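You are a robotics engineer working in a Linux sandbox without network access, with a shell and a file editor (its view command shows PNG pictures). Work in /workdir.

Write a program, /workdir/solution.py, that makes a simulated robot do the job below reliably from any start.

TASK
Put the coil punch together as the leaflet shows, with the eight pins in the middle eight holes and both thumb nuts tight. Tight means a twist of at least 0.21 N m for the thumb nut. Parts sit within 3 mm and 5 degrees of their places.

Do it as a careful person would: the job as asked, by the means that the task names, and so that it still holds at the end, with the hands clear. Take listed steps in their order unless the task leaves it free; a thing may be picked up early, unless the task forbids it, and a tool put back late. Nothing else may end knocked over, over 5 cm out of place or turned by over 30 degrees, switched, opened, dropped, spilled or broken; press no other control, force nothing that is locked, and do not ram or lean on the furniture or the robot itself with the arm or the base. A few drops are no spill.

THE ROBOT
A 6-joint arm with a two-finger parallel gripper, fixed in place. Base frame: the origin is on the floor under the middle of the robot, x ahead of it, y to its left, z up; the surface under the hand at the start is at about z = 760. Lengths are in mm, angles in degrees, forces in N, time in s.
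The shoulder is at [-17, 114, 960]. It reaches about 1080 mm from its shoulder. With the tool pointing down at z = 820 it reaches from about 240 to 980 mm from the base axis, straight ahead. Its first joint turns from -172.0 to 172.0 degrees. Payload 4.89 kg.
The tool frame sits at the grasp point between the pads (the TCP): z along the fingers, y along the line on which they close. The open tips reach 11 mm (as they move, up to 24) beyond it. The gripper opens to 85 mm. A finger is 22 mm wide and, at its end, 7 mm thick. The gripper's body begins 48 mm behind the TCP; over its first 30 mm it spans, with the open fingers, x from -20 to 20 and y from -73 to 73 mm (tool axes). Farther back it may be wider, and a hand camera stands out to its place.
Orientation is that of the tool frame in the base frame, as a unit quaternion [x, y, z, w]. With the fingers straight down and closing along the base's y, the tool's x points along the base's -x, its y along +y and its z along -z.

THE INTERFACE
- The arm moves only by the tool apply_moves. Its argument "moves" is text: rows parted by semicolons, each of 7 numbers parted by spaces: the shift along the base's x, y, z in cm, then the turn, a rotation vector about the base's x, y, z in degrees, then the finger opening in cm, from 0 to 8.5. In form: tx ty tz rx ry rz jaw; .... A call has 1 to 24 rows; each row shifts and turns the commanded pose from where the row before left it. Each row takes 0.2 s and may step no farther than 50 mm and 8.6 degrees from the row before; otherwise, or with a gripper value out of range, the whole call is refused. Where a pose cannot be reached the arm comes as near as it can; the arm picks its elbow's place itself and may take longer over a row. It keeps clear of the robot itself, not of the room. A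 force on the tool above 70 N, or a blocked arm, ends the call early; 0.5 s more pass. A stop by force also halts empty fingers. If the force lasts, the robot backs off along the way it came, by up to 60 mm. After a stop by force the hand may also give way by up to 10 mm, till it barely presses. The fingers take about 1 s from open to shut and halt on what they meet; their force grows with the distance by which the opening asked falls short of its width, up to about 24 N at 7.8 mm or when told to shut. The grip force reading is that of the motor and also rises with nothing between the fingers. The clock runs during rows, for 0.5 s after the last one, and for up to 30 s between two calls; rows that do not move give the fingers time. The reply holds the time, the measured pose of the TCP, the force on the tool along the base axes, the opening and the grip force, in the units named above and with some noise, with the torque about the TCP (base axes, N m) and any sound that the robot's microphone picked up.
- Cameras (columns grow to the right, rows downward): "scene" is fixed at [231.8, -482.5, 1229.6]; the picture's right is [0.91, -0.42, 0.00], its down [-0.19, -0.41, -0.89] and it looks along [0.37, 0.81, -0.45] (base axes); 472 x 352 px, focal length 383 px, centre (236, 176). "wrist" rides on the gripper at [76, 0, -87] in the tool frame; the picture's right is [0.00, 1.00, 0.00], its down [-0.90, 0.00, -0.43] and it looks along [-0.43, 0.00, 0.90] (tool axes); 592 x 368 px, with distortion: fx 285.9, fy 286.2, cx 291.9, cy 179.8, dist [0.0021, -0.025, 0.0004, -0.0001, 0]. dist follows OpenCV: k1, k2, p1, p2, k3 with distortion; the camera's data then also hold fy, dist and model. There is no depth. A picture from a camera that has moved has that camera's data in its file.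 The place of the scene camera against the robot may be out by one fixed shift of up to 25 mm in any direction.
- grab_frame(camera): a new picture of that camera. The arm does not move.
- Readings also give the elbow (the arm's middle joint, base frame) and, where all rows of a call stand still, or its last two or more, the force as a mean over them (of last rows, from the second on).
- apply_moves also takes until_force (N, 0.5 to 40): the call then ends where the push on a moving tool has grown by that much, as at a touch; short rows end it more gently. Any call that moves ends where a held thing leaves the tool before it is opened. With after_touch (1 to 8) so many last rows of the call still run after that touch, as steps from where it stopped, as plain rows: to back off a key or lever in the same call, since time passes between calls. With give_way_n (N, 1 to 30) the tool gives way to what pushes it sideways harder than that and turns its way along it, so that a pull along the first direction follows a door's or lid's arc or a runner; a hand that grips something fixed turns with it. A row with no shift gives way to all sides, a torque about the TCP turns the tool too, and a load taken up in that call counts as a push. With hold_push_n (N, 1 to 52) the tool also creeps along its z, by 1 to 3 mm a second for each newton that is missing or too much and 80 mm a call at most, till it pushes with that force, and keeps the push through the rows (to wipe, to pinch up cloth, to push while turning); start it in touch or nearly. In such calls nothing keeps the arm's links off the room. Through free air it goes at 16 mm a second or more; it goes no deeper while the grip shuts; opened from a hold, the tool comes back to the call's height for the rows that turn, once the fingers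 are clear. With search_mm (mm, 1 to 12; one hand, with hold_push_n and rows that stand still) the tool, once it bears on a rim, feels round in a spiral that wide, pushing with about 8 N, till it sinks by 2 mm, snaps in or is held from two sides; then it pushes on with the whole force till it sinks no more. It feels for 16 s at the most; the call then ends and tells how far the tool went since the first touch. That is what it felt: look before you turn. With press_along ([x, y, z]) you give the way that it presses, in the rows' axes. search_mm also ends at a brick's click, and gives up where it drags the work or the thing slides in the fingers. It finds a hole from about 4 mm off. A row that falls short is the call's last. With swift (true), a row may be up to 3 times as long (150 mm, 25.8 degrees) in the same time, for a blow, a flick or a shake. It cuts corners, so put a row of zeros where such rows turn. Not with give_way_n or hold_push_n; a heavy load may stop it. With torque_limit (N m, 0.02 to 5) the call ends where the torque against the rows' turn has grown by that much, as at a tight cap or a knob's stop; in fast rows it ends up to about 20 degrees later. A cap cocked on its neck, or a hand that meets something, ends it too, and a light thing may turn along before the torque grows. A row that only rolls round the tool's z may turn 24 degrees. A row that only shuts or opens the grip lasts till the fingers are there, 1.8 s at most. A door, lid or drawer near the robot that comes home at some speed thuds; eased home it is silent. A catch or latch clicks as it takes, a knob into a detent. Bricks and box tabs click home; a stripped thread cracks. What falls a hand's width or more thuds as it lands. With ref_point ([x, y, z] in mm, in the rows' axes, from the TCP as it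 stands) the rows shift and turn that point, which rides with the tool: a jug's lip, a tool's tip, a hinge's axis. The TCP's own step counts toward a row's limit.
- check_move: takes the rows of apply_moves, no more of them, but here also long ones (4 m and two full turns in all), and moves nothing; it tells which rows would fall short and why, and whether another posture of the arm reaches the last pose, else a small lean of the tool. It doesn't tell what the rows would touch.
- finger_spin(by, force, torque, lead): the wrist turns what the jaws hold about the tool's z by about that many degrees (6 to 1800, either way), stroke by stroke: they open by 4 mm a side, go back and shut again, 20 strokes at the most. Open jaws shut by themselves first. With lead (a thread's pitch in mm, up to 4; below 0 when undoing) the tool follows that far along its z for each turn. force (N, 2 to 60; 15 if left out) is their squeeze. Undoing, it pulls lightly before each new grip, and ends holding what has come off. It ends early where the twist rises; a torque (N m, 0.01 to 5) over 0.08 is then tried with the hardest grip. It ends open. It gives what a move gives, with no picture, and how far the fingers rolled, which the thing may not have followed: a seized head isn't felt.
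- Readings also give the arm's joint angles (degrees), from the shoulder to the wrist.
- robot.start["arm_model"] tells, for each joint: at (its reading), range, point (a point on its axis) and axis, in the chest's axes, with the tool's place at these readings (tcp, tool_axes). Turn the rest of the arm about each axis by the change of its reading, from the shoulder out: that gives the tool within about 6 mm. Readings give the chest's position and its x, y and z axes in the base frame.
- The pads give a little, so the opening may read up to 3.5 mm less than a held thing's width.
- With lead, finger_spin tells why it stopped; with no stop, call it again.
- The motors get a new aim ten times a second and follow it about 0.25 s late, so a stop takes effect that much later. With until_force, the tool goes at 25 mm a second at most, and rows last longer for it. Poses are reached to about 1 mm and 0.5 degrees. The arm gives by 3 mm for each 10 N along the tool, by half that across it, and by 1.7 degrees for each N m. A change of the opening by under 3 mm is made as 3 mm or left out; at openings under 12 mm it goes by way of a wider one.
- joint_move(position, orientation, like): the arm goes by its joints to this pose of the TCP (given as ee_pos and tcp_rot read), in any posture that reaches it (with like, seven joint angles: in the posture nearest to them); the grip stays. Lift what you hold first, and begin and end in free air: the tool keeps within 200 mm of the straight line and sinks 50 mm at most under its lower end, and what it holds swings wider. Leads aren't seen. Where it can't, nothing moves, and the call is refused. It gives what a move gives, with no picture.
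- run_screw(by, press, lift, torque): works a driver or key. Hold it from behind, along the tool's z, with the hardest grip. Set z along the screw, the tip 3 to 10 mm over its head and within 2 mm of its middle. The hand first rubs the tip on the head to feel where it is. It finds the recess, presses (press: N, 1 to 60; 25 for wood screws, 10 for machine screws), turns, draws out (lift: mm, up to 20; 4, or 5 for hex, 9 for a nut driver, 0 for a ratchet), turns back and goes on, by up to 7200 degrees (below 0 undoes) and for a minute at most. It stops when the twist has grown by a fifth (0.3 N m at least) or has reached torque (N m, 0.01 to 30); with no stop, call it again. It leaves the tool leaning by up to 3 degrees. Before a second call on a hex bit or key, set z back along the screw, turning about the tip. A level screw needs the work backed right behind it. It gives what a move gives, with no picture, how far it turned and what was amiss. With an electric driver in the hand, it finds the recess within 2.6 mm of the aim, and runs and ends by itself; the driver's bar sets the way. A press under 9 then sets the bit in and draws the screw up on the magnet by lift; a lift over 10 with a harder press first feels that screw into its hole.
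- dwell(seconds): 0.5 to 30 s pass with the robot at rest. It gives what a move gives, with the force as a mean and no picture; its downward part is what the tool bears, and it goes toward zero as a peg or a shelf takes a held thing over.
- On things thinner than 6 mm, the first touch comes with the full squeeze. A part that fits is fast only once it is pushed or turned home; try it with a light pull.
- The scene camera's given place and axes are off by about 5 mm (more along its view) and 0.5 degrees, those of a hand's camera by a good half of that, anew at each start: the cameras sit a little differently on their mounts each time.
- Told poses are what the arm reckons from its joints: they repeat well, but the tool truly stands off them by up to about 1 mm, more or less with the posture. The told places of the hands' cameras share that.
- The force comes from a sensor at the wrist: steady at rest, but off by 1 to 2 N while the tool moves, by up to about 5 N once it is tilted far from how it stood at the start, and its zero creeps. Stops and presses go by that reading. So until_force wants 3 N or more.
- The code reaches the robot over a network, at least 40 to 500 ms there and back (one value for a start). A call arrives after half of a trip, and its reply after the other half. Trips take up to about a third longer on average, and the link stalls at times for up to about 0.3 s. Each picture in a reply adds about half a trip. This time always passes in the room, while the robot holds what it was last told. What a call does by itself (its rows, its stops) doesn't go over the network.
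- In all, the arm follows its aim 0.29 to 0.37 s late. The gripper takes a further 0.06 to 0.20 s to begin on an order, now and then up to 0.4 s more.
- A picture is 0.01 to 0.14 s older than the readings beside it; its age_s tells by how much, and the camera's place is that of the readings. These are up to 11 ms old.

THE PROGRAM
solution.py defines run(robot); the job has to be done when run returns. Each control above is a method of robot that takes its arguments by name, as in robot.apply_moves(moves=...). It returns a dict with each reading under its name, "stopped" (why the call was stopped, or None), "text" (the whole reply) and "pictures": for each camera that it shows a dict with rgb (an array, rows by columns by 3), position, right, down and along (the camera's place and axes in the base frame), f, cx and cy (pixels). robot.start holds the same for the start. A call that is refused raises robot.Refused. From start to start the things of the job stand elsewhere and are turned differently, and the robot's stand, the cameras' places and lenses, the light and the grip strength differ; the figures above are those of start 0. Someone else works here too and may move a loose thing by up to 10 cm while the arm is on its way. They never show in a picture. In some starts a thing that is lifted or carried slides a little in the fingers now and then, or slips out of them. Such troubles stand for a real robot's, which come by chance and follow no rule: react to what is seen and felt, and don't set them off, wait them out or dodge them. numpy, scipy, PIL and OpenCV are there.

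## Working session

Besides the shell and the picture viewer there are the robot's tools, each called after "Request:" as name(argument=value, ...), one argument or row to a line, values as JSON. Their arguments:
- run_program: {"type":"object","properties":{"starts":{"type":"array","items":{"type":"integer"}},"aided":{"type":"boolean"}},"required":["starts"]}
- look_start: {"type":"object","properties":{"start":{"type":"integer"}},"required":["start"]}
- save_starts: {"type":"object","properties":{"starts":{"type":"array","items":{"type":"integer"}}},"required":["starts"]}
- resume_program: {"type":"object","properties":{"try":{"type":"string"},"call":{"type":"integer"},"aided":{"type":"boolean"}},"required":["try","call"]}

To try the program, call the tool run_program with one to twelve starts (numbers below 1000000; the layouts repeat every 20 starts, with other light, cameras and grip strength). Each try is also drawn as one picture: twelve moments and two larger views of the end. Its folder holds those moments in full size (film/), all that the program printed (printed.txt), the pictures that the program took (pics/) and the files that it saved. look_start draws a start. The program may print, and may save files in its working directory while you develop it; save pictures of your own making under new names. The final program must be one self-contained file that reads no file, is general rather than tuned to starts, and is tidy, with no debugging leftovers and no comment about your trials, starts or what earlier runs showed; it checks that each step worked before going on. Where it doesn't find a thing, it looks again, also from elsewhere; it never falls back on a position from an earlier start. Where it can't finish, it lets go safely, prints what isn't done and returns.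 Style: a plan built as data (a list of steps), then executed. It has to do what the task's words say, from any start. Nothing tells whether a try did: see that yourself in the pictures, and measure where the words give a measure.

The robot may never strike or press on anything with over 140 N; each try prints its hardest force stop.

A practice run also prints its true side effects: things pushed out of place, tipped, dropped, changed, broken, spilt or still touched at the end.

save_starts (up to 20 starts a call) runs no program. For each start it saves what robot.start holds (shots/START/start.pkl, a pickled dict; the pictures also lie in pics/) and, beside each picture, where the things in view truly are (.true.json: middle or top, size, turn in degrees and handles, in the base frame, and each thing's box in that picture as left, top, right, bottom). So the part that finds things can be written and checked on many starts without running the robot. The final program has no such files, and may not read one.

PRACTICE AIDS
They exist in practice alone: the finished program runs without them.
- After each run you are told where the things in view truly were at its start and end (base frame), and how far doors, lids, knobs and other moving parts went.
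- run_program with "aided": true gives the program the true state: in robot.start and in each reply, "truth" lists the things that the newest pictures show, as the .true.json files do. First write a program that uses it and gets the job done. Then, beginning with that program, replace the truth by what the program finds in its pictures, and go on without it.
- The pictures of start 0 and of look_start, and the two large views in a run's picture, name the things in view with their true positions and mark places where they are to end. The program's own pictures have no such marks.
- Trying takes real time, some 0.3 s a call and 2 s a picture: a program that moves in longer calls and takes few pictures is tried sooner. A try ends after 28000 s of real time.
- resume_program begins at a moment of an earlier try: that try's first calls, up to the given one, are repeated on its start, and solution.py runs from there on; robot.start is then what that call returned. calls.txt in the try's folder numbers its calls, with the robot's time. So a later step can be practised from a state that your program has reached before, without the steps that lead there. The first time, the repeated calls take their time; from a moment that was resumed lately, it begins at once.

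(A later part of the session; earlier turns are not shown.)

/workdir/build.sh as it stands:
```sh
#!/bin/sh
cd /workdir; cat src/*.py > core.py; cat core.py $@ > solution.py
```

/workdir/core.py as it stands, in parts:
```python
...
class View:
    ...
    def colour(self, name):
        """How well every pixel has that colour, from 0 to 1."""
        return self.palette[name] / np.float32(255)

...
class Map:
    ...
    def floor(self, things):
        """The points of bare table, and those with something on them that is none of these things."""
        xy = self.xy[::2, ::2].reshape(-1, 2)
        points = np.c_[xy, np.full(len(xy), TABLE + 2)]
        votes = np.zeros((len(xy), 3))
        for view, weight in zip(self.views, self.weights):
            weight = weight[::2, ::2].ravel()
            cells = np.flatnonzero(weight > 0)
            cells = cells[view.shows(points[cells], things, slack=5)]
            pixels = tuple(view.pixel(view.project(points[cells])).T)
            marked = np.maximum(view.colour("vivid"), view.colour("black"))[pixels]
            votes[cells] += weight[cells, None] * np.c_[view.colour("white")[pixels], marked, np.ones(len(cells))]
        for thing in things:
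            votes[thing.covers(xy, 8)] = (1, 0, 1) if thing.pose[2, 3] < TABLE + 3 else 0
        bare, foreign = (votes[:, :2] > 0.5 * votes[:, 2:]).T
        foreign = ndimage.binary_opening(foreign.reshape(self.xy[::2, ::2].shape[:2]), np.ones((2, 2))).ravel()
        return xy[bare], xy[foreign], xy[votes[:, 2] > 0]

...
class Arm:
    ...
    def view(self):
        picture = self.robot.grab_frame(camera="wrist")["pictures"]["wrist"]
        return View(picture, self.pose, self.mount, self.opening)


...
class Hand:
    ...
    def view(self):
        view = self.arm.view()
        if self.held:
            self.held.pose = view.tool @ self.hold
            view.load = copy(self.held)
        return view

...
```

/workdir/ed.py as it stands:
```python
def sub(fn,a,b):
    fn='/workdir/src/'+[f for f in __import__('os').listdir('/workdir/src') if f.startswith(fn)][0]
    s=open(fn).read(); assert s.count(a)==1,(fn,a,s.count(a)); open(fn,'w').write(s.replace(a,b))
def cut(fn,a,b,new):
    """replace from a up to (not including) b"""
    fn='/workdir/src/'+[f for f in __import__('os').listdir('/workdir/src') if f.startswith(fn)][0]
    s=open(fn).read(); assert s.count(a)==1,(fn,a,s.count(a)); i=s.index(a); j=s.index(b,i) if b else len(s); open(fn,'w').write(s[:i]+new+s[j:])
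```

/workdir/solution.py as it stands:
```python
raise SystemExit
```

```bash
cd /workdir && python - <<'E'
from ed import *
sub('d1','''marked = np.maximum(view.colour("vivid"), view.colour("black"))[pixels]''','''marked = np.max([view.colour(name)[pixels] for name in ("vivid", "brown", "black")], 0)''')
E
./build.sh dev_log.py && python -m py_compile solution.py && awk 'length>120' src/*.py; df -h /workdir | tail -1
```

```text
/dev/vda        252G  9.7G   72G  12% /
```

Request:
run_program(
  starts=[124,125,126,127,128,129,130,131,132,143],
)

```text
start 124: the program ran to its end; ended at 1474 s after 630 calls; force stops 0; side effects: none; picture: runs/059_start124/film.png
truly, at the start (base frame, mm): punch base middle [750.0, 301.0, 823.0], turned -94.0 degrees; chip tray middle [990.0, 11.0, 775.0], turned 83.0 degrees; paper stop middle [634.0, 178.0, 770.0], turned 16.0 degrees; stripper plate middle [625.0, 607.0, 777.0], turned -85.0 degrees; pin carrier middle [690.0, 612.0, 780.0], turned -85.0 degrees; pressure bar middle [755.0, 617.0, 784.0], turned -85.0 degrees; punch pin middle [741.0, 119.0, 790.0], turned -112.0 degrees; punch pin middle [730.0, 91.0, 790.0], turned -112.0 degrees; punch pin middle [719.0, 63.0, 790.0], turned -112.0 degrees; punch pin middle [708.0, 35.0, 790.0], turned -112.0 degrees; punch pin middle [775.0, 106.0, 790.0], turned -112.0 degrees; punch pin middle [764.0, 78.0, 790.0], turned -112.0 degrees; punch pin middle [753.0, 50.0, 790.0], turned -112.0 degrees; punch pin middle [741.0, 22.0, 790.0], turned -112.0 degrees; die spring middle [494.0, 102.0, 772.0], turned 171.0 degrees; die spring middle [561.0, 145.0, 772.0], turned 132.0 degrees
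truly, at the end (base frame, mm): punch base middle [750.0, 301.0, 823.0], turned -94.0 degrees; chip tray middle [724.0, 302.0, 783.0], turned -94.0 degrees; paper stop middle [723.0, 366.0, 810.0], turned 86.0 degrees; stripper plate middle [775.0, 299.0, 806.0], turned -94.0 degrees; pin carrier middle [776.0, 299.0, 840.0], turned -94.0 degrees; pressure bar middle [775.0, 299.0, 856.0], turned -94.0 degrees; die spring middle [768.0, 201.0, 821.0], turned 142.0 degrees; die spring middle [782.0, 397.0, 821.0], turned 141.0 degrees; thumb nut middle [783.0, 397.0, 874.0], turned -71.0 degrees; thumb nut middle [768.0, 201.0, 874.0], turned 142.0 degrees; pin block middle [741.0, 70.0, 774.0], turned -112.0 degrees; leaflet middle [1015.0, 417.0, 893.0], turned -97.0 degrees; purple notebook middle [831.0, -164.0, 771.0], turned -100.0 degrees; purple notebook middle [829.0, -176.0, 778.0], turned 80.0 degrees; purple notebook middle [829.0, -176.0, 764.0], turned 80.0 degrees
The coil punch is put together.

start 125: the program ran to its end; ended at 1386 s after 681 calls; force stops 0; side effects: none; picture: runs/059_start125/film.png
truly, at the start (base frame, mm): punch base middle [527.0, 352.0, 823.0], turned -99.0 degrees; chip tray middle [939.0, 66.0, 775.0], turned 11.0 degrees; paper stop middle [589.0, 71.0, 770.0], turned 10.0 degrees; stripper plate middle [569.0, 625.0, 777.0], turned -96.0 degrees; pin carrier middle [634.0, 619.0, 780.0], turned -96.0 degrees; pressure bar middle [699.0, 613.0, 784.0], turned -96.0 degrees; punch pin middle [735.0, 126.0, 790.0], turned -105.0 degrees; punch pin middle [728.0, 97.0, 790.0], turned -105.0 degrees; punch pin middle [720.0, 68.0, 790.0], turned -105.0 degrees; punch pin middle [713.0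, 39.0, 790.0], turned -105.0 degrees; punch pin middle [770.0, 117.0, 790.0], turned -105.0 degrees; punch pin middle [763.0, 88.0, 790.0], turned -105.0 degrees; punch pin middle [755.0, 59.0, 790.0], turned -105.0 degrees; punch pin middle [747.0, 30.0, 790.0], turned -105.0 degrees; die spring middle [742.0, 300.0, 772.0], turned -96.0 degrees; die spring middle [694.0, 216.0, 772.0], turned -66.0 degrees
truly, at the end (base frame, mm): punch base middle [555.0, 338.0, 823.0], turned -115.0 degrees; chip tray middle [531.0, 349.0, 783.0], turned -114.0 degrees; paper stop middle [551.0, 408.0, 810.0], turned 66.0 degrees; stripper plate middle [577.0, 327.0, 806.0], turned -114.0 degrees; pin carrier middle [577.0, 328.0, 840.0], turned -114.0 degrees; pressure bar middle [577.0, 327.0, 856.0], turned -115.0 degrees; die spring middle [537.0, 239.0, 821.0], turned -61.0 degrees; thumb nut middle [618.0, 416.0, 874.0], turned 130.0 degrees; thumb nut middle [537.0, 238.0, 874.0], turned 157.0 degrees; pin block middle [741.0, 78.0, 774.0], turned -105.0 degrees; bar rest middle [634.0, 619.0, 767.0], turned -95.0 degrees
The coil punch is put together.

start 126: the program ran to its end; ended at 1306 s after 590 calls; force stops 0; side effects: none; picture: runs/059_start126/film.png
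truly, at the start (base frame, mm): punch base middle [721.0, 270.0, 823.0], turned -85.0 degrees; chip tray middle [1043.0, 63.0, 775.0], turned 10.0 degrees; paper stop middle [665.0, -159.0, 770.0], turned 94.0 degrees; stripper plate middle [623.0, 588.0, 777.0], turned -91.0 degrees; pin carrier middle [688.0, 587.0, 780.0], turned -91.0 degrees; pressure bar middle [753.0, 587.0, 784.0], turned -91.0 degrees; punch pin middle [836.0, 129.0, 790.0], turned -92.0 degrees; punch pin middle [834.0, 99.0, 790.0], turned -92.0 degrees; die spring middle [886.0, -66.0, 772.0], turned 131.0 degrees; die spring middle [871.0, 361.0, 772.0], turned -127.0 degrees; thumb nut middle [753.0, 8.0, 767.0], turned -83.0 degrees; thumb nut middle [555.0, 28.0, 767.0], turned 117.0 degrees; purple notebook middle [879.0, -176.0, 778.0], turned 80.0 degrees; purple notebook middle [881.0, -164.0, 771.0], turned -100.0 degrees; purple notebook middle [879.0, -176.0, 764.0], turned 80.0 degrees
truly, at the end (base frame, mm): punch base middle [721.0, 270.0, 823.0], turned -85.0 degrees; chip tray middle [694.0, 269.0, 783.0], turned -84.0 degrees; paper stop middle [683.0, 329.0, 810.0], turned 95.0 degrees; stripper plate middle [745.0, 273.0, 806.0], turned -85.0 degrees; pin carrier middle [746.0, 273.0, 840.0], turned -85.0 degrees; pressure bar middle [746.0, 272.0, 856.0], turned -85.0 degrees; thumb nut middle [737.0, 370.0, 874.0], turned -65.0 degrees; thumb nut middle [754.0, 175.0, 874.0], turned 99.0 degrees; pin block middle [852.0, 83.0, 774.0], turned -92.0 degrees; leaflet middle [1035.0, 401.0, 893.0], turned -86.0 degrees; purple notebook middle [881.0, -164.0, 771.0], turned -100.0 degrees; purple notebook middle [879.0, -176.0, 778.0], turned 80.0 degrees; purple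 notebook middle [879.0, -176.0, 764.0], turned 80.0 degrees
The coil punch is put together.

start 127: the program ran to its end; ended at 1649 s after 705 calls; force stops 0; side effects: none; picture: runs/059_start127/film.png
truly, at the start (base frame, mm): punch base middle [424.0, 305.0, 823.0], turned -66.0 degrees; chip tray middle [674.0, 231.0, 775.0], turned 168.0 degrees; paper stop middle [598.0, -258.0, 770.0], turned -61.0 degrees; stripper plate middle [593.0, 543.0, 777.0], turned -81.0 degrees; pin carrier middle [657.0, 553.0, 780.0], turned -81.0 degrees; pressure bar middle [721.0, 563.0, 784.0], turned -81.0 degrees; punch pin middle [626.0, 23.0, 790.0], turned -81.0 degrees; punch pin middle [631.0, -7.0, 790.0], turned -81.0 degrees; punch pin middle [636.0, -37.0, 790.0], turned -81.0 degrees; punch pin middle [640.0, -66.0, 790.0], turned -81.0 degrees; punch pin middle [661.0, 28.0, 790.0], turned -81.0 degrees; punch pin middle [671.0, -31.0, 790.0], turned -81.0 degrees; punch pin middle [676.0, -60.0, 790.0], turned -81.0 degrees; die spring middle [733.0, 6.0, 772.0], turned -172.0 degrees; die spring middle [549.0, 63.0, 772.0], turned 125.0 degrees; thumb nut middle [436.0, 41.0, 767.0], turned -56.0 degrees
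truly, at the end (base frame, mm): punch base middle [513.0, 283.0, 823.0], turned -38.0 degrees; chip tray middle [496.0, 263.0, 783.0], turned -38.0 degrees; paper stop middle [444.0, 297.0, 810.0], turned -39.0 degrees; stripper plate middle [529.0, 303.0, 806.0], turned -38.0 degrees; pin carrier middle [528.0, 303.0, 840.0], turned -38.0 degrees; pressure bar middle [528.0, 303.0, 856.0], turned 142.0 degrees; die spring middle [606.0, 242.0, 821.0], turned -169.0 degrees; thumb nut middle [452.0, 364.0, 874.0], turned -22.0 degrees; thumb nut middle [605.0, 242.0, 874.0], turned -175.0 degrees; pin block middle [651.0, -19.0, 774.0], turned -81.0 degrees; leaflet middle [934.0, 250.0, 893.0], turned -92.0 degrees; bar rest middle [657.0, 553.0, 767.0], turned -81.0 degrees
The coil punch is put together.

start 128: the program ran to its end; ended at 1605 s after 697 calls; force stops 0; side effects: none; picture: runs/059_start128/film.png
truly, at the start (base frame, mm): punch base middle [732.0, 236.0, 823.0], turned -91.0 degrees; chip tray middle [850.0, -36.0, 775.0], turned -113.0 degrees; paper stop middle [587.0, 122.0, 770.0], turned -33.0 degrees; stripper plate middle [632.0, 549.0, 777.0], turned -91.0 degrees; pin carrier middle [697.0, 549.0, 780.0], turned -91.0 degrees; pressure bar middle [817.0, 510.0, 770.0], turned -89.0 degrees; punch pin middle [685.0, 65.0, 790.0], turned -96.0 degrees; punch pin middle [682.0, 35.0, 790.0], turned -96.0 degrees; punch pin middle [678.0, 5.0, 790.0], turned -96.0 degrees; punch pin middle [675.0, -24.0, 790.0], turned -96.0 degrees; punch pin middle [721.0, 61.0, 790.0], turned -96.0 degrees; punch pin middle [717.0, 31.0, 790.0], turned -96.0 degrees; punch pin middle [714.0, 1.0, 790.0], turned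 -96.0 degrees; punch pin middle [711.0, -28.0, 790.0], turned -96.0 degrees; die spring middle [572.0, 340.0, 772.0], turned -166.0 degrees; die spring middle [627.0, -73.0, 772.0], turned -139.0 degrees
truly, at the end (base frame, mm): punch base middle [732.0, 236.0, 823.0], turned -91.0 degrees; chip tray middle [706.0, 236.0, 783.0], turned -91.0 degrees; paper stop middle [701.0, 299.0, 810.0], turned -91.0 degrees; stripper plate middle [757.0, 235.0, 806.0], turned -91.0 degrees; pin carrier middle [757.0, 236.0, 840.0], turned -91.0 degrees; pressure bar middle [756.0, 235.0, 856.0], turned -91.0 degrees; die spring middle [755.0, 137.0, 821.0], turned -169.0 degrees; thumb nut middle [759.0, 333.0, 874.0], turned -85.0 degrees; thumb nut middle [755.0, 137.0, 874.0], turned 129.0 degrees; pin block middle [698.0, 18.0, 774.0], turned -96.0 degrees; leaflet middle [967.0, 348.0, 893.0], turned -86.0 degrees; purple notebook middle [781.0, -214.0, 771.0], turned -100.0 degrees; purple notebook middle [779.0, -226.0, 778.0], turned 80.0 degrees; purple notebook middle [779.0, -226.0, 764.0], turned 80.0 degrees
thumb nut 2 tight: the fingers did not get hold of the thumb nut
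The coil punch is put together.

start 129: the program ran to its end; ended at 1691 s after 706 calls; force stops 0; side effects: none; picture: runs/059_start129/film.png
truly, at the start (base frame, mm): punch base middle [756.0, 185.0, 823.0], turned -116.0 degrees; chip tray middle [1021.0, -74.0, 775.0], turned 121.0 degrees; paper stop middle [559.0, -21.0, 770.0], turned 73.0 degrees; stripper plate middle [689.0, 460.0, 777.0], turned -61.0 degrees; pin carrier middle [746.0, 491.0, 780.0], turned -61.0 degrees; pressure bar middle [913.0, 520.0, 770.0], turned -84.0 degrees; punch pin middle [809.0, -34.0, 790.0], turned -80.0 degrees; punch pin middle [814.0, -64.0, 790.0], turned -80.0 degrees; punch pin middle [819.0, -94.0, 790.0], turned -80.0 degrees; punch pin middle [824.0, -123.0, 790.0], turned -80.0 degrees; punch pin middle [844.0, -28.0, 790.0], turned -80.0 degrees; punch pin middle [849.0, -58.0, 790.0], turned -80.0 degrees; punch pin middle [855.0, -87.0, 790.0], turned -80.0 degrees; punch pin middle [860.0, -117.0, 790.0], turned -80.0 degrees; die spring middle [759.0, -261.0, 772.0], turned 2.0 degrees; die spring middle [693.0, 0.0, 772.0], turned -118.0 degrees
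truly, at the end (base frame, mm): punch base middle [756.0, 185.0, 823.0], turned -115.0 degrees; chip tray middle [733.0, 196.0, 783.0], turned -116.0 degrees; paper stop middle [754.0, 255.0, 810.0], turned 65.0 degrees; stripper plate middle [779.0, 173.0, 806.0], turned -115.0 degrees; pin carrier middle [779.0, 174.0, 840.0], turned -115.0 degrees; pressure bar middle [778.0, 174.0, 856.0], turned -115.0 degrees; die spring middle [736.0, 86.0, 821.0], turned 6.0 degrees; thumb nut middle [821.0, 263.0, 874.0], turned -53.0 degrees; thumb nut middle [737.0, 86.0, 874.0], turned -71.0 degrees; pin block middle [834.0, -76.0, 774.0], turned -80.0 degrees; leaflet middle [1078.0, 281.0, 893.0], turned -93.0 degrees; purple notebook middle [881.0, -264.0, 771.0], turned -100.0 degrees; purple notebook middle [879.0, -276.0, 778.0], turned 80.0 degrees; purple notebook middle [879.0, -276.0, 764.0], turned 80.0 degrees
chip tray into the slot: the fingers did not get hold of the chip tray
The coil punch is put together.

start 130: the program ran to its end; ended at 1496 s after 688 calls; force stops 0; side effects: none; picture: runs/059_start130/film.png
truly, at the start (base frame, mm): punch base middle [683.0, 216.0, 823.0], turned -177.0 degrees; chip tray middle [1049.0, -93.0, 775.0], turned -162.0 degrees; paper stop middle [871.0, 66.0, 770.0], turned -6.0 degrees; stripper plate middle [741.0, 424.0, 777.0], turned -63.0 degrees; pin carrier middle [798.0, 454.0, 780.0], turned -63.0 degrees; pressure bar middle [856.0, 483.0, 784.0], turned -63.0 degrees; punch pin middle [695.0, 72.0, 790.0], turned -62.0 degrees; punch pin middle [709.0, 46.0, 790.0], turned -62.0 degrees; punch pin middle [723.0, 19.0, 790.0], turned -62.0 degrees; punch pin middle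 [738.0, -7.0, 790.0], turned -62.0 degrees; punch pin middle [727.0, 89.0, 790.0], turned -62.0 degrees; punch pin middle [741.0, 63.0, 790.0], turned -62.0 degrees; punch pin middle [755.0, 36.0, 790.0], turned -62.0 degrees; punch pin middle [769.0, 10.0, 790.0], turned -62.0 degrees; die spring middle [592.0, 335.0, 772.0], turned 96.0 degrees; die spring middle [775.0, -85.0, 772.0], turned 172.0 degrees
truly, at the end (base frame, mm): punch base middle [648.0, 200.0, 823.0], turned -172.0 degrees; chip tray middle [644.0, 226.0, 783.0], turned -173.0 degrees; paper stop middle [706.0, 240.0, 810.0], turned 7.0 degrees; stripper plate middle [651.0, 175.0, 806.0], turned -173.0 degrees; pin carrier middle [652.0, 176.0, 840.0], turned -173.0 degrees; pressure bar middle [651.0, 176.0, 856.0], turned 8.0 degrees; punch pin middle [683.0, 180.0, 830.0], turned 7.0 degrees; die spring middle [555.0, 163.0, 821.0], turned 9.0 degrees; die spring middle [749.0, 189.0, 821.0], turned -171.0 degrees; thumb nut middle [748.0, 188.0, 874.0], turned 180.0 degrees; thumb nut middle [554.0, 163.0, 874.0], turned -38.0 degrees; pin block middle [732.0, 41.0, 774.0], turned -62.0 degrees; bar rest middle [798.0, 454.0, 767.0], turned -63.0 degrees
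chip tray into the slot: the chip tray has slipped out of the fingers
The coil punch is put together.

start 131: the program ran to its end; ended at 1877 s after 822 calls; force stops 0; side effects: none; picture: runs/059_start131/film.png
truly, at the start (base frame, mm): punch base middle [652.0, -213.0, 823.0], turned 2.0 degrees; chip tray middle [815.0, -471.0, 775.0], turned 63.0 degrees; paper stop middle [441.0, -584.0, 770.0], turned 149.0 degrees; stripper plate middle [605.0, 71.0, 777.0], turned -88.0 degrees; pin carrier middle [670.0, 73.0, 780.0], turned -88.0 degrees; pressure bar middle [510.0, 11.0, 770.0], turned -106.0 degrees; punch pin middle [642.0, -386.0, 790.0], turned -104.0 degrees; punch pin middle [635.0, -415.0, 790.0], turned -104.0 degrees; punch pin middle [628.0, -444.0, 790.0], turned -104.0 degrees; punch pin middle [621.0, -473.0, 790.0], turned -104.0 degrees; punch pin middle [677.0, -394.0, 790.0], turned -104.0 degrees; punch pin middle [670.0, -424.0, 790.0], turned -104.0 degrees; punch pin middle [663.0, -453.0, 790.0], turned -104.0 degrees; punch pin middle [656.0, -482.0, 790.0], turned -104.0 degrees; die spring middle [502.0, -400.0, 772.0], turned -142.0 degrees; die spring middle [537.0, -538.0, 772.0], turned 13.0 degrees
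truly, at the end (base frame, mm): punch base middle [553.0, -212.0, 823.0], turned -7.0 degrees; chip tray middle [551.0, -238.0, 783.0], turned -7.0 degrees; paper stop middle [488.0, -236.0, 810.0], turned 173.0 degrees; stripper plate middle [557.0, -188.0, 806.0], turned -7.0 degrees; pin carrier middle [556.0, -187.0, 840.0], turned -7.0 degrees; pressure bar middle [556.0, -188.0, 856.0], turned 173.0 degrees; punch pin middle [512.0, -182.0, 830.0], turned 133.0 degrees; punch pin middle [525.0, -183.0, 830.0], turned 133.0 degrees; punch pin middle [562.0, -188.0, 830.0], turned 133.0 degrees; punch pin middle [587.0, -190.0, 830.0], turned 113.0 degrees; punch pin middle [537.0, -185.0, 830.0], turned 173.0 degrees; punch pin middle [550.0, -187.0, 830.0], turned 173.0 degrees; punch pin middle [575.0, -189.0, 830.0], turned 173.0 degrees; punch pin middle [600.0, -192.0, 830.0], turned 113.0 degrees; die spring middle [459.0, -175.0, 821.0], turned -128.0 degrees; die spring middle [654.0, -200.0, 821.0], turned 46.0 degrees
chip tray into the slot: the fingers did not get hold of the chip tray
The coil punch is put together.

start 132: the program ran to its end; ended at 1470 s after 700 calls; force stops 0; side effects: none; picture: runs/059_start132/film.png
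truly, at the start (base frame, mm): punch base middle [761.0, 114.0, 823.0], turned -95.0 degrees; chip tray middle [860.0, -147.0, 775.0], turned -6.0 degrees; paper stop middle [623.0, 78.0, 770.0], turned 27.0 degrees; stripper plate middle [648.0, 440.0, 777.0], turned -87.0 degrees; pin carrier middle [713.0, 443.0, 780.0], turned -87.0 degrees; pressure bar middle [498.0, 402.0, 770.0], turned 63.0 degrees; punch pin middle [668.0, -58.0, 790.0], turned -91.0 degrees; punch pin middle [667.0, -88.0, 790.0], turned -91.0 degrees; punch pin middle [666.0, -118.0, 790.0], turned -91.0 degrees; punch pin middle [666.0, -148.0, 790.0], turned -91.0 degrees; punch pin middle [704.0, -59.0, 790.0], turned -91.0 degrees; punch pin middle [703.0, -89.0, 790.0], turned -91.0 degrees; punch pin middle [702.0, -119.0, 790.0], turned -91.0 degrees; punch pin middle [702.0, -149.0, 790.0], turned -91.0 degrees; die spring middle [622.0, -216.0, 772.0], turned -14.0 degrees; die spring middle [583.0, 195.0, 772.0], turned 76.0 degrees
truly, at the end (base frame, mm): punch base middle [761.0, 114.0, 823.0], turned -95.0 degrees; chip tray middle [735.0, 117.0, 783.0], turned -95.0 degrees; paper stop middle [735.0, 179.0, 810.0], turned 85.0 degrees; stripper plate middle [786.0, 111.0, 806.0], turned -95.0 degrees; pin carrier middle [786.0, 112.0, 840.0], turned -95.0 degrees; pressure bar middle [786.0, 111.0, 856.0], turned 85.0 degrees; die spring middle [778.0, 14.0, 821.0], turned 52.0 degrees; thumb nut middle [795.0, 209.0, 874.0], turned -69.0 degrees; thumb nut middle [777.0, 14.0, 874.0], turned -80.0 degrees; pin block middle [685.0, -103.0, 774.0], turned -91.0 degrees; leaflet middle [989.0, 214.0, 893.0], turned -86.0 degrees; purple notebook middle [781.0, -314.0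, 771.0], turned -100.0 degrees; purple notebook middle [779.0, -326.0, 778.0], turned 80.0 degrees; purple notebook middle [779.0, -326.0, 764.0], turned 80.0 degrees
The coil punch is put together.

start 143: the program ran to its end; ended at 1501 s after 741 calls; force stops 0; side effects: none; picture: runs/059_start143/film.png
truly, at the start (base frame, mm): punch base middle [583.0, 167.0, 823.0], turned 166.0 degrees; chip tray middle [868.0, -67.0, 775.0], turned -102.0 degrees; paper stop middle [372.0, 74.0, 770.0], turned 176.0 degrees; stripper plate middle [537.0, 463.0, 777.0], turned -124.0 degrees; pin carrier middle [591.0, 426.0, 780.0], turned -124.0 degrees; pressure bar middle [775.0, 328.0, 770.0], turned -91.0 degrees; punch pin middle [632.0, -44.0, 790.0], turned -95.0 degrees; punch pin middle [630.0, -74.0, 790.0], turned -95.0 degrees; punch pin middle [627.0, -104.0, 790.0], turned -95.0 degrees; punch pin middle [625.0, -134.0, 790.0], turned -95.0 degrees; punch pin middle [668.0, -47.0, 790.0], turned -95.0 degrees; punch pin middle [665.0, -77.0, 790.0], turned -95.0 degrees; punch pin middle [663.0, -107.0, 790.0], turned -95.0 degrees; punch pin middle [661.0, -137.0, 790.0], turned -95.0 degrees; die spring middle [670.0, 12.0, 772.0], turned -37.0 degrees; die spring middle [758.0, 164.0, 772.0], turned 26.0 degrees
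truly, at the end (base frame, mm): punch base middle [502.0, 92.0, 823.0], turned -161.0 degrees; chip tray middle [494.0, 117.0, 783.0], turned -161.0 degrees; paper stop middle [551.0, 143.0, 810.0], turned -161.0 degrees; stripper plate middle [510.0, 68.0, 806.0], turned -161.0 degrees; pin carrier middle [510.0, 68.0, 840.0], turned -161.0 degrees; pressure bar middle [510.0, 68.0, 856.0], turned 19.0 degrees; die spring middle [418.0, 37.0, 821.0], turned 22.0 degrees; thumb nut middle [417.0, 37.0, 874.0], turned -41.0 degrees; thumb nut middle [603.0, 100.0, 874.0], turned 147.0 degrees; pin block middle [646.0, -91.0, 774.0], turned -95.0 degrees
chip tray into the slot: the fingers did not get hold of the chip tray
The coil punch is put together.
```

```bash
cd /workdir && ./ev 059 150 14; grep -c "torque asked" runs/059_*/log.txt
```

```text
## 059_start124
s1 [78] move 9 {4} STOP row 8: F z 42.7 F [-0.8 -1. 0.6] M [0.12 0.05 -0.09] w 14.0
s5 [212] move 0 {SEARCH} STOP row 3: it sank and bears again, or is held from two sides z 87.3 F [0. -0.6 1.3] M [0.08 -0.05 0.01] w 16.8
## 059_start125
s15 [614] move 0 {SEARCH} STOP row 3: it sank and bears again, or is held from two sides z 116.9 F [1.2 -0.6 -2.] M [0.14 0.15 0.] w 28.1
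## 059_start126
## 059_start127
s1 [165] move 9 {4} STOP row 7: F z 43.5 F [-0.7 -0.4 0.] M [-0.05 -0.07 -0.03] w 14.1
s5 [289] move 0 {SEARCH} STOP row 3: it sank and bears again, or is held from two sides z 86.6 F [-0.4 0. 0.5] M [-0.05 -0.03 0.] w 17.5
s15 [601] move 0 {SEARCH} STOP row 3: it sank and bears again, or is held from two sides z 117.5 F [-0.8 0.5 -1.6] M [-0.11 -0.11 0.] w 28.1
s16 [633] move 9 {4} STOP row 6: F z 151.5 F [-0.1 0.3 -0.4] M [-0.1 -0.03 0.02] w 29.6
s17 [681] move 9 {4} STOP row 6: F z 151.1 F [-0.6 0.2 -0.2] M [-0.06 -0.1 0.] w 29.6
## 059_start128
s17 [638] TROUBLE the fingers did not get hold of the thumb nut
## 059_start129
s1 [76] TROUBLE the fingers did not get hold of the chip tray
s1 [144] move 9 {4} STOP row 7: F z 43.7 F [-1. -0.1 -0.7] M [0.05 -0.07 0.03] w 14.0
## 059_start130
s1 [101] TROUBLE the chip tray has slipped out of the fingers
s3 [236] move 0 {SEARCH} STOP None z 64.9 F [0.8 1.6 3.5] M [0.19 -0.13 0.] w 34.0
s15 [612] move 0 {SEARCH} STOP None z 117.9 F [-0.5 0. 2.3] M [-0.03 -0.03 -0.25] w 28.4
## 059_start131
s1 [253] TROUBLE the fingers did not get hold of the chip tray
s6 [505] move 0 {SEARCH} STOP row 3: it sank and bears again, or is held from two sides z 97.7 F [0.1 -2.7 -2.] M [0.12 -0.02 -0.17] w 34.0
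s15 [756] move 0 {SEARCH} STOP row 3: it sank and bears again, or is held from two sides z 117.1 F [0.2 -0.4 -1.6] M [0.08 0.05 0.02] w 28.1
## 059_start132
s1 [128] move 9 {4} STOP row 7: F z 44.5 F [0.1 0.6 -1.] M [-0.09 0.09 0.01] w 14.0
s3 [198] move 0 {SEARCH} STOP None z 66.3 F [-2.3 1.8 2.7] M [0.01 -0.06 -0.03] w 34.0
s6 [292] move 0 {SEARCH} STOP row 3: it sank and bears again, or is held from two sides z 98.3 F [-0.3 0.9 -2.4] M [-0.19 -0.03 -0.01] w 34.0
s15 [624] move 0 {SEARCH} STOP row 3: it sank and bears again, or is held from two sides z 118.0 F [-0.1 1.4 1.2] M [-0.14 -0.01 -0.03] w 28.0
## 059_start143
s1 [96] TROUBLE the fingers did not get hold of the chip tray
s1 [161] move 9 {4} STOP row 5: F z 41.9 F [-0.8 0.6 -0.2] M [-0.03 0.06 0.06] w 14.0
runs/059_start124/log.txt:6
runs/059_start125/log.txt:6
runs/059_start126/log.txt:6
runs/059_start127/log.txt:6
runs/059_start128/log.txt:6
runs/059_start129/log.txt:6
runs/059_start130/log.txt:5
runs/059_start131/log.txt:2
runs/059_start132/log.txt:6
runs/059_start143/log.txt:6
```

View /workdir/runs/059_start143/film.png

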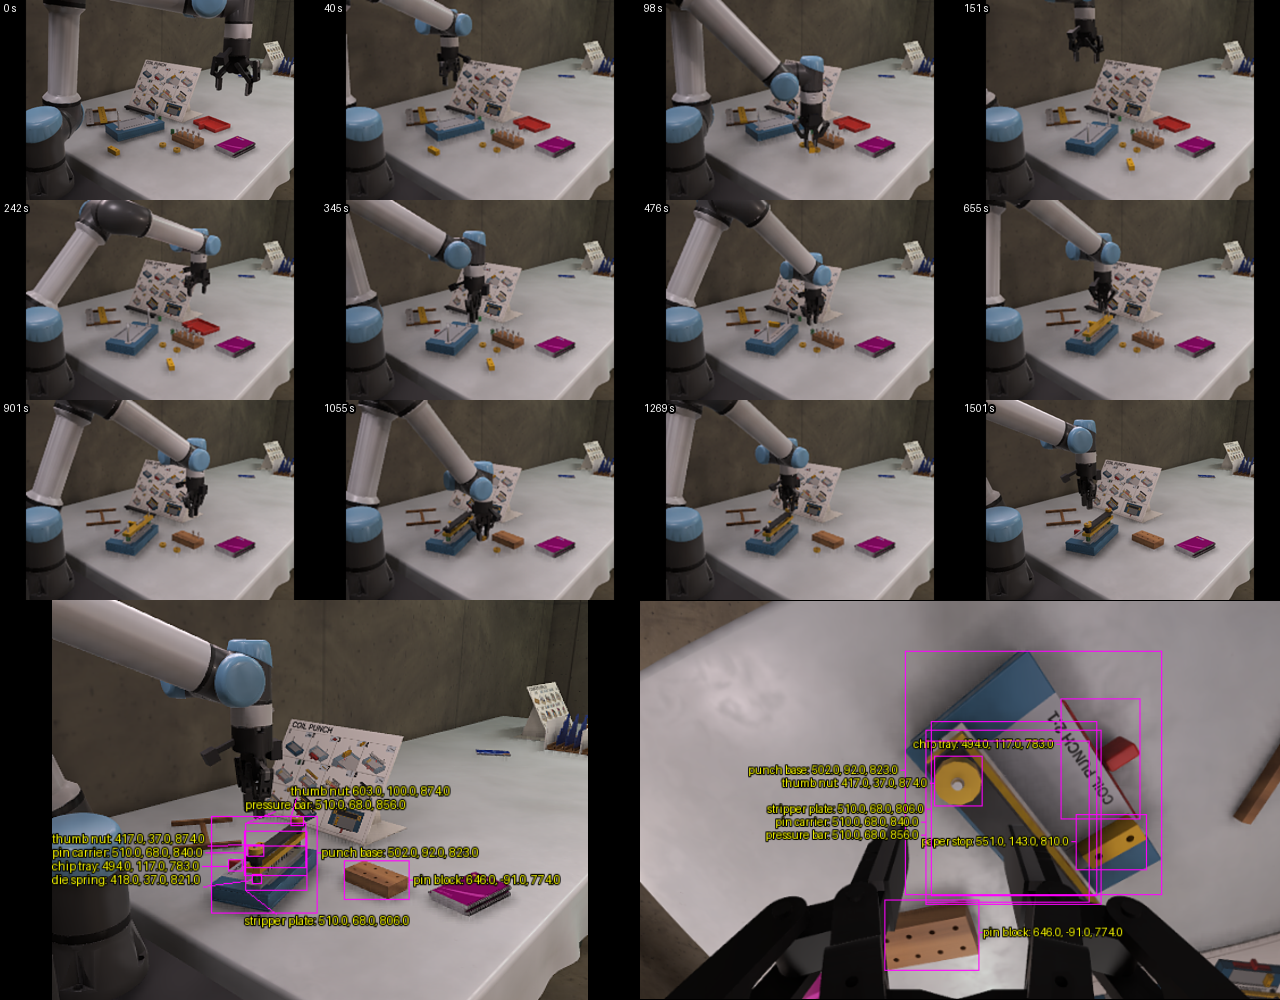

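```bash
cd /workdir && grep -h "spin" runs/059_start131/log.txt runs/059_start130/log.txt | sed 's/.ee_pos.: \[[^]]*\], //; s/.wrist_force.: \[[^]]*\], //' | cut -c1-420; cat src/e_arm.py
```

```text
[785] spin {'by': 900, 'force': 15, 'torque': 0.28, 'lead': 1.25} {'stopped': None, 'mean force': [0.51, -1.15, -0.08], 'wrist_torque': [0.14, 0.09, 0.02], 'width': 42.1, 'fingers rolled': 900.0, 'strokes': 7}
[786] spin {'by': 900, 'force': 15, 'torque': 0.28, 'lead': 1.25} {'stopped': None, 'mean force': [0.83, -0.81, -0.12], 'wrist_torque': [0.13, 0.11, -0.01], 'width': 42.1, 'fingers rolled': 900.0, 'strokes': 7}
[787] spin {'by': 900, 'force': 15, 'torque': 0.28, 'lead': 1.25} {'stopped': 'the twist at the wrist rose to the torque asked for', 'mean force': [0.41, -0.87, -0.21], 'wrist_torque': [0.12, 0.01, -0.02], 'width': 42.3, 'fingers rolled': 389.0, 'strokes': 5}
[788] spin {'by': 40, 'force': 15, 'torque': 0.42, 'lead': 1.25} {'stopped': None, 'mean force': [1.15, -0.98, -0.24], 'wrist_torque': [0.14, 0.16, -0.01], 'width': 42.8, 'fingers rolled': 40.0, 'strokes': 1}
[789] spin {'by': 40, 'force': 15, 'torque': 0.42, 'lead': 1.25} {'stopped': None, 'mean force': [0.73, -0.41, -0.18], 'wrist_torque': [0.12, 0.09, -0.02], 'width': 43.7, 'fingers rolled': 40.0, 'strokes': 2}
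[814] spin {'by': 900, 'force': 15, 'torque': 0.28, 'lead': 1.25} {'stopped': None, 'mean force': [0.77, -0.92, -0.53], 'wrist_torque': [0.11, 0.08, -0.01], 'width': 42.1, 'fingers rolled': 900.0, 'strokes': 7}
[815] spin {'by': 900, 'force': 15, 'torque': 0.28, 'lead': 1.25} {'stopped': None, 'mean force': [0.67, -1.54, -0.02], 'wrist_torque': [0.25, 0.08, -0.01], 'width': 42.1, 'fingers rolled': 900.0, 'strokes': 7}
[816] spin {'by': 900, 'force': 15, 'torque': 0.28, 'lead': 1.25} {'stopped': 'the twist at the wrist rose to the torque asked for', 'mean force': [1.02, -0.96, -0.04], 'wrist_torque': [0.17, 0.15, -0.03], 'width': 42.1, 'fingers rolled': 378.0, 'strokes': 5}
[817] spin {'by': 40, 'force': 15, 'torque': 0.42, 'lead': 1.25} {'stopped': None, 'mean force': [1.08, -1.36, -0.11], 'wrist_torque': [0.2, 0.14, 0.0], 'width': 42.3, 'fingers rolled': 40.0, 'strokes': 1}
[818] spin {'by': 40, 'force': 15, 'torque': 0.42, 'lead': 1.25} {'stopped': None, 'mean force': [0.77, -1.13, -0.34], 'wrist_torque': [0.16, 0.07, -0.02], 'width': 42.3, 'fingers rolled': 40.0, 'strokes': 2}
[645] spin {'by': 900, 'force': 15, 'torque': 0.28, 'lead': 1.25} {'stopped': None, 'mean force': [-0.73, -0.24, 0.09], 'wrist_torque': [0.04, -0.12, -0.01], 'width': 45.1, 'fingers rolled': 900.0, 'strokes': 7}
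[646] spin {'by': 900, 'force': 15, 'torque': 0.28, 'lead': 1.25} {'stopped': None, 'mean force': [-0.81, -0.16, 0.07], 'wrist_torque': [0.02, -0.11, -0.01], 'width': 44.8, 'fingers rolled': 900.0, 'strokes': 7}
[647] spin {'by': 900, 'force': 15, 'torque': 0.28, 'lead': 1.25} {'stopped': 'the twist at the wrist rose to the torque asked for', 'mean force': [0.11, 0.13, 0.03], 'wrist_torque': [0.06, -0.04, -0.03], 'width': 45.1, 'fingers rolled': 395.0, 'strokes': 5}
[648] spin {'by': 40, 'force': 15, 'torque': 0.42, 'lead': 1.25} {'stopped': 'the twist at the wrist rose to the torque asked for', 'mean force': [-0.37, 0.22, -0.03], 'wrist_torque': [0.03, -0.02, -0.05], 'width': 42.1, 'fingers rolled': 0.0, 'strokes': 2}
[649] spin {'by': 40, 'force': 15, 'torque': 0.42, 'lead': 1.25} {'stopped': 'the twist at the wrist rose to the torque asked for', 'mean force': [-0.29, -0.04, 0.54], 'wrist_torque': [0.01, -0.04, -0.03], 'width': 42.1, 'fingers rolled': 0.0, 'strokes': 2}
[680] spin {'by': 900, 'force': 15, 'torque': 0.28, 'lead': 1.25} {'stopped': None, 'mean force': [-0.73, 0.13, 0.21], 'wrist_torque': [0.03, -0.11, -0.02], 'width': 44.8, 'fingers rolled': 900.0, 'strokes': 7}
[681] spin {'by': 900, 'force': 15, 'torque': 0.28, 'lead': 1.25} {'stopped': None, 'mean force': [-0.75, -0.21, 0.17], 'wrist_torque': [0.07, -0.06, -0.01], 'width': 44.3, 'fingers rolled': 900.0, 'strokes': 7}
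[682] spin {'by': 900, 'force': 15, 'torque': 0.28, 'lead': 1.25} {'stopped': 'the twist at the wrist rose to the torque asked for', 'mean force': [-0.68, -0.36, -0.16], 'wrist_torque': [0.05, -0.13, -0.03], 'width': 44.0, 'fingers rolled': 412.0, 'strokes': 5}
[683] spin {'by': 40, 'force': 15, 'torque': 0.42, 'lead': 1.25} {'stopped': 'the twist at the wrist rose to the torque asked for', 'mean force': [-0.39, 0.35, 0.04], 'wrist_torque': [-0.04, -0.02, 0.0], 'width': 42.1, 'fingers rolled': 0.0, 'strokes': 2}
[684] spin {'by': 40, 'force': 15, 'torque': 0.42, 'lead': 1.25} {'stopped': None, 'mean force': [-0.68, -0.02, 0.29], 'wrist_torque': [0.0, -0.11, 0.0], 'width': 42.4, 'fingers rolled': 40.0, 'strokes': 1}
# ---------------------------------------------------------------- the arm

class Chain:
    """The arm's kinematics, to tell in advance which poses it reaches."""

    def __init__(self, start):
        model, used = start["arm_model"], [0, 1, 3, 4, 5, 6]
        chest = np.eye(4)
        chest[:3, :3], chest[:3, 3] = np.array(start["chest axes"]).T, start["chest position"]
        self.home = np.array(model["at"])[used]
        self.limits = np.array(model["range"])[used] + [8, -8]
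        self.limits[2, 0] += 12
        self.points = apply(chest, np.array(model["point"])[used])
        self.axes = np.array(model["axis"])[used] @ chest[:3, :3].T
        tool = np.eye(4)
        tool[:3, :3], tool[:3, 3] = np.array(model["tool_axes"]).T, model["tcp"]
        self.tool = chest @ tool

    def forward(self, joints):
        """The tool's pose, and the points and axes of the joints."""
        T, points, axes = np.eye(4), [], []
        for point, axis, angle in zip(self.points, self.axes, joints - self.home):
            points.append(apply(T, point))
            axes.append(T[:3, :3] @ axis)
            step = turn(*axis * angle)
            step[:3, 3] = point - step[:3, :3] @ point
            T = T @ step
        return T @ self.tool, np.array(points), np.array(axes)

    def azimuth(self, T):
        return np.degrees(np.arctan2(*(T[:2, 3] - self.points[0, :2])[::-1]))

    def solve(self, T):
        """The joints for a pose, elbow up and with room to spare, or None."""
        joints = self.home.copy()
        swing = self.azimuth(T) - self.azimuth(self.tool)
        joints[0] += swing
        joints[5] += swing - wrap(yaw_of(T) - yaw_of(self.tool))
        for _ in range(25):
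            now, points, axes = self.forward(joints)
            miss = np.r_[T[:3, 3] - now[:3, 3], 300 * np.radians(rotvec(T[:3, :3] @ now[:3, :3].T))]
            if np.linalg.norm(miss) < 0.5:
                joints[5] = wrap(joints[5])
                within = (joints > self.limits[:, 0]) & (joints < self.limits[:, 1])
                return joints if within.all() else None
            J = np.r_[np.cross(axes, now[:3, 3] - points).T, 300 * axes.T]
            step = np.degrees(np.linalg.solve(J.T @ J + 100 * np.eye(6), J.T @ miss))
            joints += step / max(1, abs(step).max() / 25)
            joints[2] = max(joints[2], 5)
        return None

    def between(self, A, B, step, swing):
        """Poses from A to B. The tool turns the way round that its last joint allows."""
        yaw = wrap(yaw_of(B) - yaw_of(A))
        if abs(yaw) > 10:
            rolls = [wrap(self.home[5] + self.azimuth(T) - self.azimuth(self.tool) - yaw_of(T) + yaw_of(self.tool))
                     if joints is None else joints[5] for T in (A, B) for joints in [self.solve(T)]]
            wanted = self.azimuth(B) - self.azimuth(A) - (rolls[1] - rolls[0])
            yaw += 360 * np.round((wanted - yaw) / 360)
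        lean = rotvec(pose(yaw=-yaw) @ B @ inv(A))
        shift = B[:3, 3] - A[:3, 3]
        n = int(max(1, np.ceil(np.linalg.norm(shift) / step), np.ceil(np.hypot(yaw, np.linalg.norm(lean)) / swing)))
        poses = [pose(yaw=s * yaw) @ turn(*s * lean) @ A for s in np.arange(1, n + 1) / n]
        for i, T in enumerate(poses):
            T[:3, 3] = A[:3, 3] + shift * (i + 1) / n
        return poses

    def through(self, start, goals, step=40.0):
        poses = [start]
        for goal in goals:
            poses += self.between(poses[-1], goal, step, 8.0)
        return poses[1:]

    def reaches(self, *poses):
        return all(self.solve(T) is not None for T in poses)

    def drawn_in(self, T, distance):
        """The pose, that much nearer to the robot."""
        outward = np.r_[T[:2, 3] - self.points[0, :2], 0]
        return shifted(T, -distance * outward / np.linalg.norm(outward))

    def within_reach(self, T):
        """The nearest pose toward the robot that the arm reaches."""
        nearer = (self.drawn_in(T, distance) for distance in range(0, 300, 15))
        return next((near for near in nearer if self.reaches(near)), T)


class Arm:
    """Moves the tool to poses, and takes pictures."""

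    def __init__(self, robot):
        self.robot, self.chain = robot, Chain(robot.start)
        self.read(robot.start)
        self.aim, self.jaw = self.pose, min(self.opening, 85.0)
        self.mount = inv(self.pose) @ told_pose(robot.start["pictures"]["wrist"])

    def read(self, reply):
        self.reply = reply
        self.pose = np.eye(4)
        self.pose[:3, :3] = Rotation.from_quat(reply["tcp_rot"]).as_matrix()
        self.pose[:3, 3] = reply["ee_pos"]
        self.opening = reply["width"]

    def torque(self):
        """The torque on the tool at rest, as a mean of several readings."""
        return np.mean([self.robot.dwell(seconds=0.5)["wrist_torque"] for _ in range(4)], axis=0)

    def rows(self, poses):
        steps = [np.r_[(B[:3, 3] - A[:3, 3]) / 10, rotvec(B @ inv(A)), self.jaw / 10]
                 for A, B in zip([self.aim] + poses, poses)]
        return "; ".join(" ".join(f"{value:.4f}" for value in step) for step in steps)

    def can_follow(self, poses):
        some = poses[::-1][::len(poses) // 24 + 1][::-1]
        return not self.robot.check_move(moves=self.rows(some)).get("would fall short")

    def follow(self, poses, jaw=None, rest=0, **options):
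        """Runs through the poses, a row each. Tells whether it got to the end."""
        self.jaw = self.jaw if jaw is None else float(np.clip(jaw, 0, 85))
        poses = poses + [poses[-1] if poses else self.aim] * rest
        for first in range(0, len(poses), 24):
            some = poses[first:first + 24]
            self.read(self.robot.apply_moves(moves=self.rows(some), **options))
            self.aim = some[-1]
            miss = six_of(inv(self.aim) @ self.pose)
            if self.reply["stopped"] or np.linalg.norm(miss[:3]) > 12 or np.linalg.norm(miss[3:]) > 3:
                self.aim = self.pose
                return False
        return True

    def move(self, *goals, step=40.0, **options):
        return self.follow(self.chain.through(self.aim, goals, step), **options)

    def rise(self, height, **options):
        return self.move(raised(self.aim, height), **options)

    def grip(self, opening):
        self.follow([], jaw=opening, rest=3)

    def spin(self, **options):
        """Turns what the fingers hold, stroke by stroke. Gives the reason if it ends early."""
        self.read(self.robot.finger_spin(**options))
        self.aim, self.jaw = self.pose, self.opening
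        return self.reply["stopped"]

    def settle(self, goal, point=(0, 0, 0), across=0.6, height=1.0, heading=1.0):
        """Brings a point of the tool's frame to where the goal has it, within these tolerances.

        The arm ignores tiny corrections, and lands a little differently after each larger one. So it
        steps aside and comes back, aiming off by its mean error, till it happens to land well.
        """
        self.move(goal)
        errors = []
        for _ in range(10):
            if (abs(rotvec(goal @ inv(self.pose))) < (0.45, 0.45, heading)).all():
                break
            errors.append(rotvec(self.pose @ inv(self.aim)))
            aim = turn(*-np.mean(errors, axis=0)) @ goal
            aim[:3, 3] = self.aim[:3, 3]
            self.follow([aim @ pose(yaw=1.2), aim], rest=1)
        errors = []
        for attempt in range(24):
            miss = apply(goal, point) - apply(self.pose, point)
            if np.hypot(*miss[:2]) < across * (1 + attempt / 20) and abs(miss[2]) < height * (1 + attempt / 20):
                break
            errors.append(self.aim[:3, 3] + miss)
            aim = self.aim.copy()
            aim[:3, 3] = np.mean(errors, axis=0)
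            self.follow([shifted(aim, [1.5, 1.5, 1.5]), aim], rest=1)

    def view(self):
        picture = self.robot.grab_frame(camera="wrist")["pictures"]["wrist"]
        return View(picture, self.pose, self.mount, self.opening)
```

```bash
cd /workdir && cat src/a_head.py && sed -n 1,30p src/d2_hunt.py && grep -n "#" src/b_shapes.py src/c_view.py src/d2_hunt.py | cut -c1-170 && ./build.sh && python -m py_compile solution.py && (python -m pyflakes solution.py 2>&1 | head); grep -n -i "open(\|pickle\|truth\|debug\|trial\|start [0-9]\|np.load\|imread\|imwrite" solution.py; wc -l solution.py
```

```text
"""Assembles the coil punch in the order of its leaflet.

Lengths are in mm and angles in degrees. A pose is a 4 x 4 matrix; the frame of a part lies in the
middle of its underside. Parts are found by their colours in pictures of the hand camera and then
measured by fitting their edges, on the table, in the fingers and in their places.
"""
from contextlib import suppress
from copy import copy
from dataclasses import dataclass, field
from functools import cached_property, lru_cache
from itertools import product

import cv2
import numpy as np
from numpy.linalg import inv
from scipy import ndimage
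from scipy.spatial import cKDTree
from scipy.spatial.transform import Rotation

TABLE = 760.0


class Trouble(Exception):
    """A step went wrong; it may be tried again."""


# ---------------------------------------------------------------- poses

def pose(x=0.0, y=0.0, z=0.0, yaw=0.0):
    c, s = np.cos(np.radians(yaw)), np.sin(np.radians(yaw))
    return np.array([[c, -s, 0, x], [s, c, 0, y], [0, 0, 1, z], [0, 0, 0, 1]], float)


def motion(six):
    """The pose for a shift and a rotation vector."""
    T = np.eye(4)
    T[:3, :3] = cv2.Rodrigues(np.radians(np.asarray(six[3:], float)))[0]
    T[:3, 3] = six[:3]
    return T


def turn(x=0.0, y=0.0, z=0.0):
    return motion([0, 0, 0, x, y, z])


def rotvec(R):
    return Rotation.from_matrix(R[:3, :3]).as_rotvec(degrees=True)


def six_of(T):
    return np.r_[T[:3, 3], rotvec(T)]


def apply(T, points):
    return np.asarray(points) @ T[:3, :3].T + T[:3, 3]


def nudged(T, step, pivot):
    """The pose after a small motion about a pivot that is given in its own frame."""
    return T @ pivot @ motion(step) @ inv(pivot)


def shifted(T, shift):
    out = T.copy()
    out[:3, 3] += shift
    return out


def raised(T, height):
    return shifted(T, [0, 0, height])


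def yaw_of(T):
    return np.degrees(np.arctan2(-T[0, 1], T[1, 1]))


def tilt_of(T):
    return np.degrees(np.arccos(np.clip(T[2, 2], -1, 1)))


def wrap(angle):
    return (angle + 180) % 360 - 180


def apart(A, B):
    return float(np.hypot(*(A[:2, 3] - B[:2, 3])))


def angle_between(A, B):
    return float(np.linalg.norm(rotvec(inv(A) @ B)))


def span(reach, step):
    n = int(np.ceil(reach / step - 1e-9))
    return np.arange(-n, n + 1) * step


def grid(*axes):
    return np.stack(np.meshgrid(*axes, indexing="ij"), -1).reshape(-1, len(axes))


SAME, DOWN = np.eye(4), turn(y=180)


# ---------------------------------------------------------------- finding fallen things

def lattice(x, y, z):
    return grid(*map(np.atleast_1d, (x, y, z))).astype(float)


def slab_rim(length, width, z, grow):
    x, y = (np.linspace(3 - half, half - 3, 7 if half > 20 else 3) for half in (length, width))
    return np.vstack([lattice(x, both(width + grow), z), lattice(both(length + grow), y, z)])


def drum_rim(radius, *levels):
    return np.vstack([circle(0, 0, z, radius, 8)[:, :3] for z in levels])


def tilts(pitches, rolls=(0,)):
    return [turn(x=roll) @ turn(y=pitch) for pitch in pitches for roll in rolls]


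@dataclass
class Marks:
    """What gives a fallen part away."""
    inner: list         # points that have its colour, the first one near its middle
    outer: list         # points that lack it
    attitudes: list
    step: float         # between the headings to try
    swaps: list         # turns after which it looks much the same


BORES = np.r_[HOLES[5], np.delete(HOLES, (5, 8)), POSTS]
src/b_shapes.py:1:# ---------------------------------------------------------------- shapes
src/b_shapes.py:71:# Edges are tables of samples: point, direction, and whether the left side is known to be the darker.
src/b_shapes.py:111:    rounds: list = field(default_factory=list)      # cylinders whose outline can be seen
src/b_shapes.py:113:    level: float = 0.0                              # height at which its colour is sought
src/b_shapes.py:114:    bare: list = field(default_factory=list)        # patches on it without that colour
src/b_shapes.py:115:    glints: list = field(default_factory=list)      # patches on it that look like a steel pin
src/b_shapes.py:116:    yaws: tuple = (0,)                              # headings to try, as arguments of arange
src/b_shapes.py:117:    rests: tuple = (0,)                             # heights above the table at which it may lie
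src/b_shapes.py:160:    riders: list = field(default_factory=list)      # things that sit in or on it
src/b_shapes.py:187:# ---------------------------------------------------------------- the parts
src/b_shapes.py:293:# The leaflet: x to its right, y up the sheet. Its drawings are (x, y, half width, half height).
src/c_view.py:1:# ---------------------------------------------------------------- pictures
src/c_view.py:27:        self.load = None        # what the fingers hold
src/c_view.py:121:# ---------------------------------------------------------------- fitting edges
src/c_view.py:126:    support: float      # share of the visible edge samples that lie on an edge of the picture
src/c_view.py:127:    count: int          # visible samples
src/c_view.py:297:# ---------------------------------------------------------------- the leaflet
src/d2_hunt.py:1:# ---------------------------------------------------------------- finding fallen things
src/d2_hunt.py:23:    inner: list         # points that have its colour, the first one near its middle
src/d2_hunt.py:24:    outer: list         # points that lack it
src/d2_hunt.py:26:    step: float         # between the headings to try
src/d2_hunt.py:27:    swaps: list         # turns after which it looks much the same
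src/d2_hunt.py:31:TAB = np.arange(66, 82, 3)      # where the tray's handle stands out
src/d2_hunt.py:51:PIN_ON_END = Marks([(0, 0, 50), drum_rim(3, 50)], [drum_rim(10, 50)], [SAME], 360, [])      # only its top gleams
src/d2_hunt.py:165:        if kind is PIN and 0.3 < abs(fit.pose[2, 2]) < 0.99:        # a slanting gleam is more often a mere gap
python3.13: No module named pyflakes
596:    trials = grid(*map(span, ranges, step)).astype(np.float32)
601:                                 for some in np.array_split(trials, len(trials) // 500 + 1)])
602:    far = (trials / np.maximum(ranges, 1e-3)) ** 2
603:    return nudged(T, trials[np.argmax(score * (1 - 0.04 * far.sum(1)))], pivot)
642:        trials = best + np.vstack([np.zeros(5), dice.normal(size=(150, 5))]) * spread * scale
643:        middle, (tilt, heading) = trials[:, :3], np.radians(trials[:, 3:].T)
652:            light = sample(view.colour("steel"), uv.reshape(len(trials), -1, 2))
656:        best = trials[score.argmax()]
1755:        trials = [(0, 0, 18, 0.82, 0.07) if kind.is_long else (0, 0, 18, 0.7, 0.13),     # long edges fit after a slide
1757:        for lower, down, swing, enough, margin in trials:
2308 solution.py
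```

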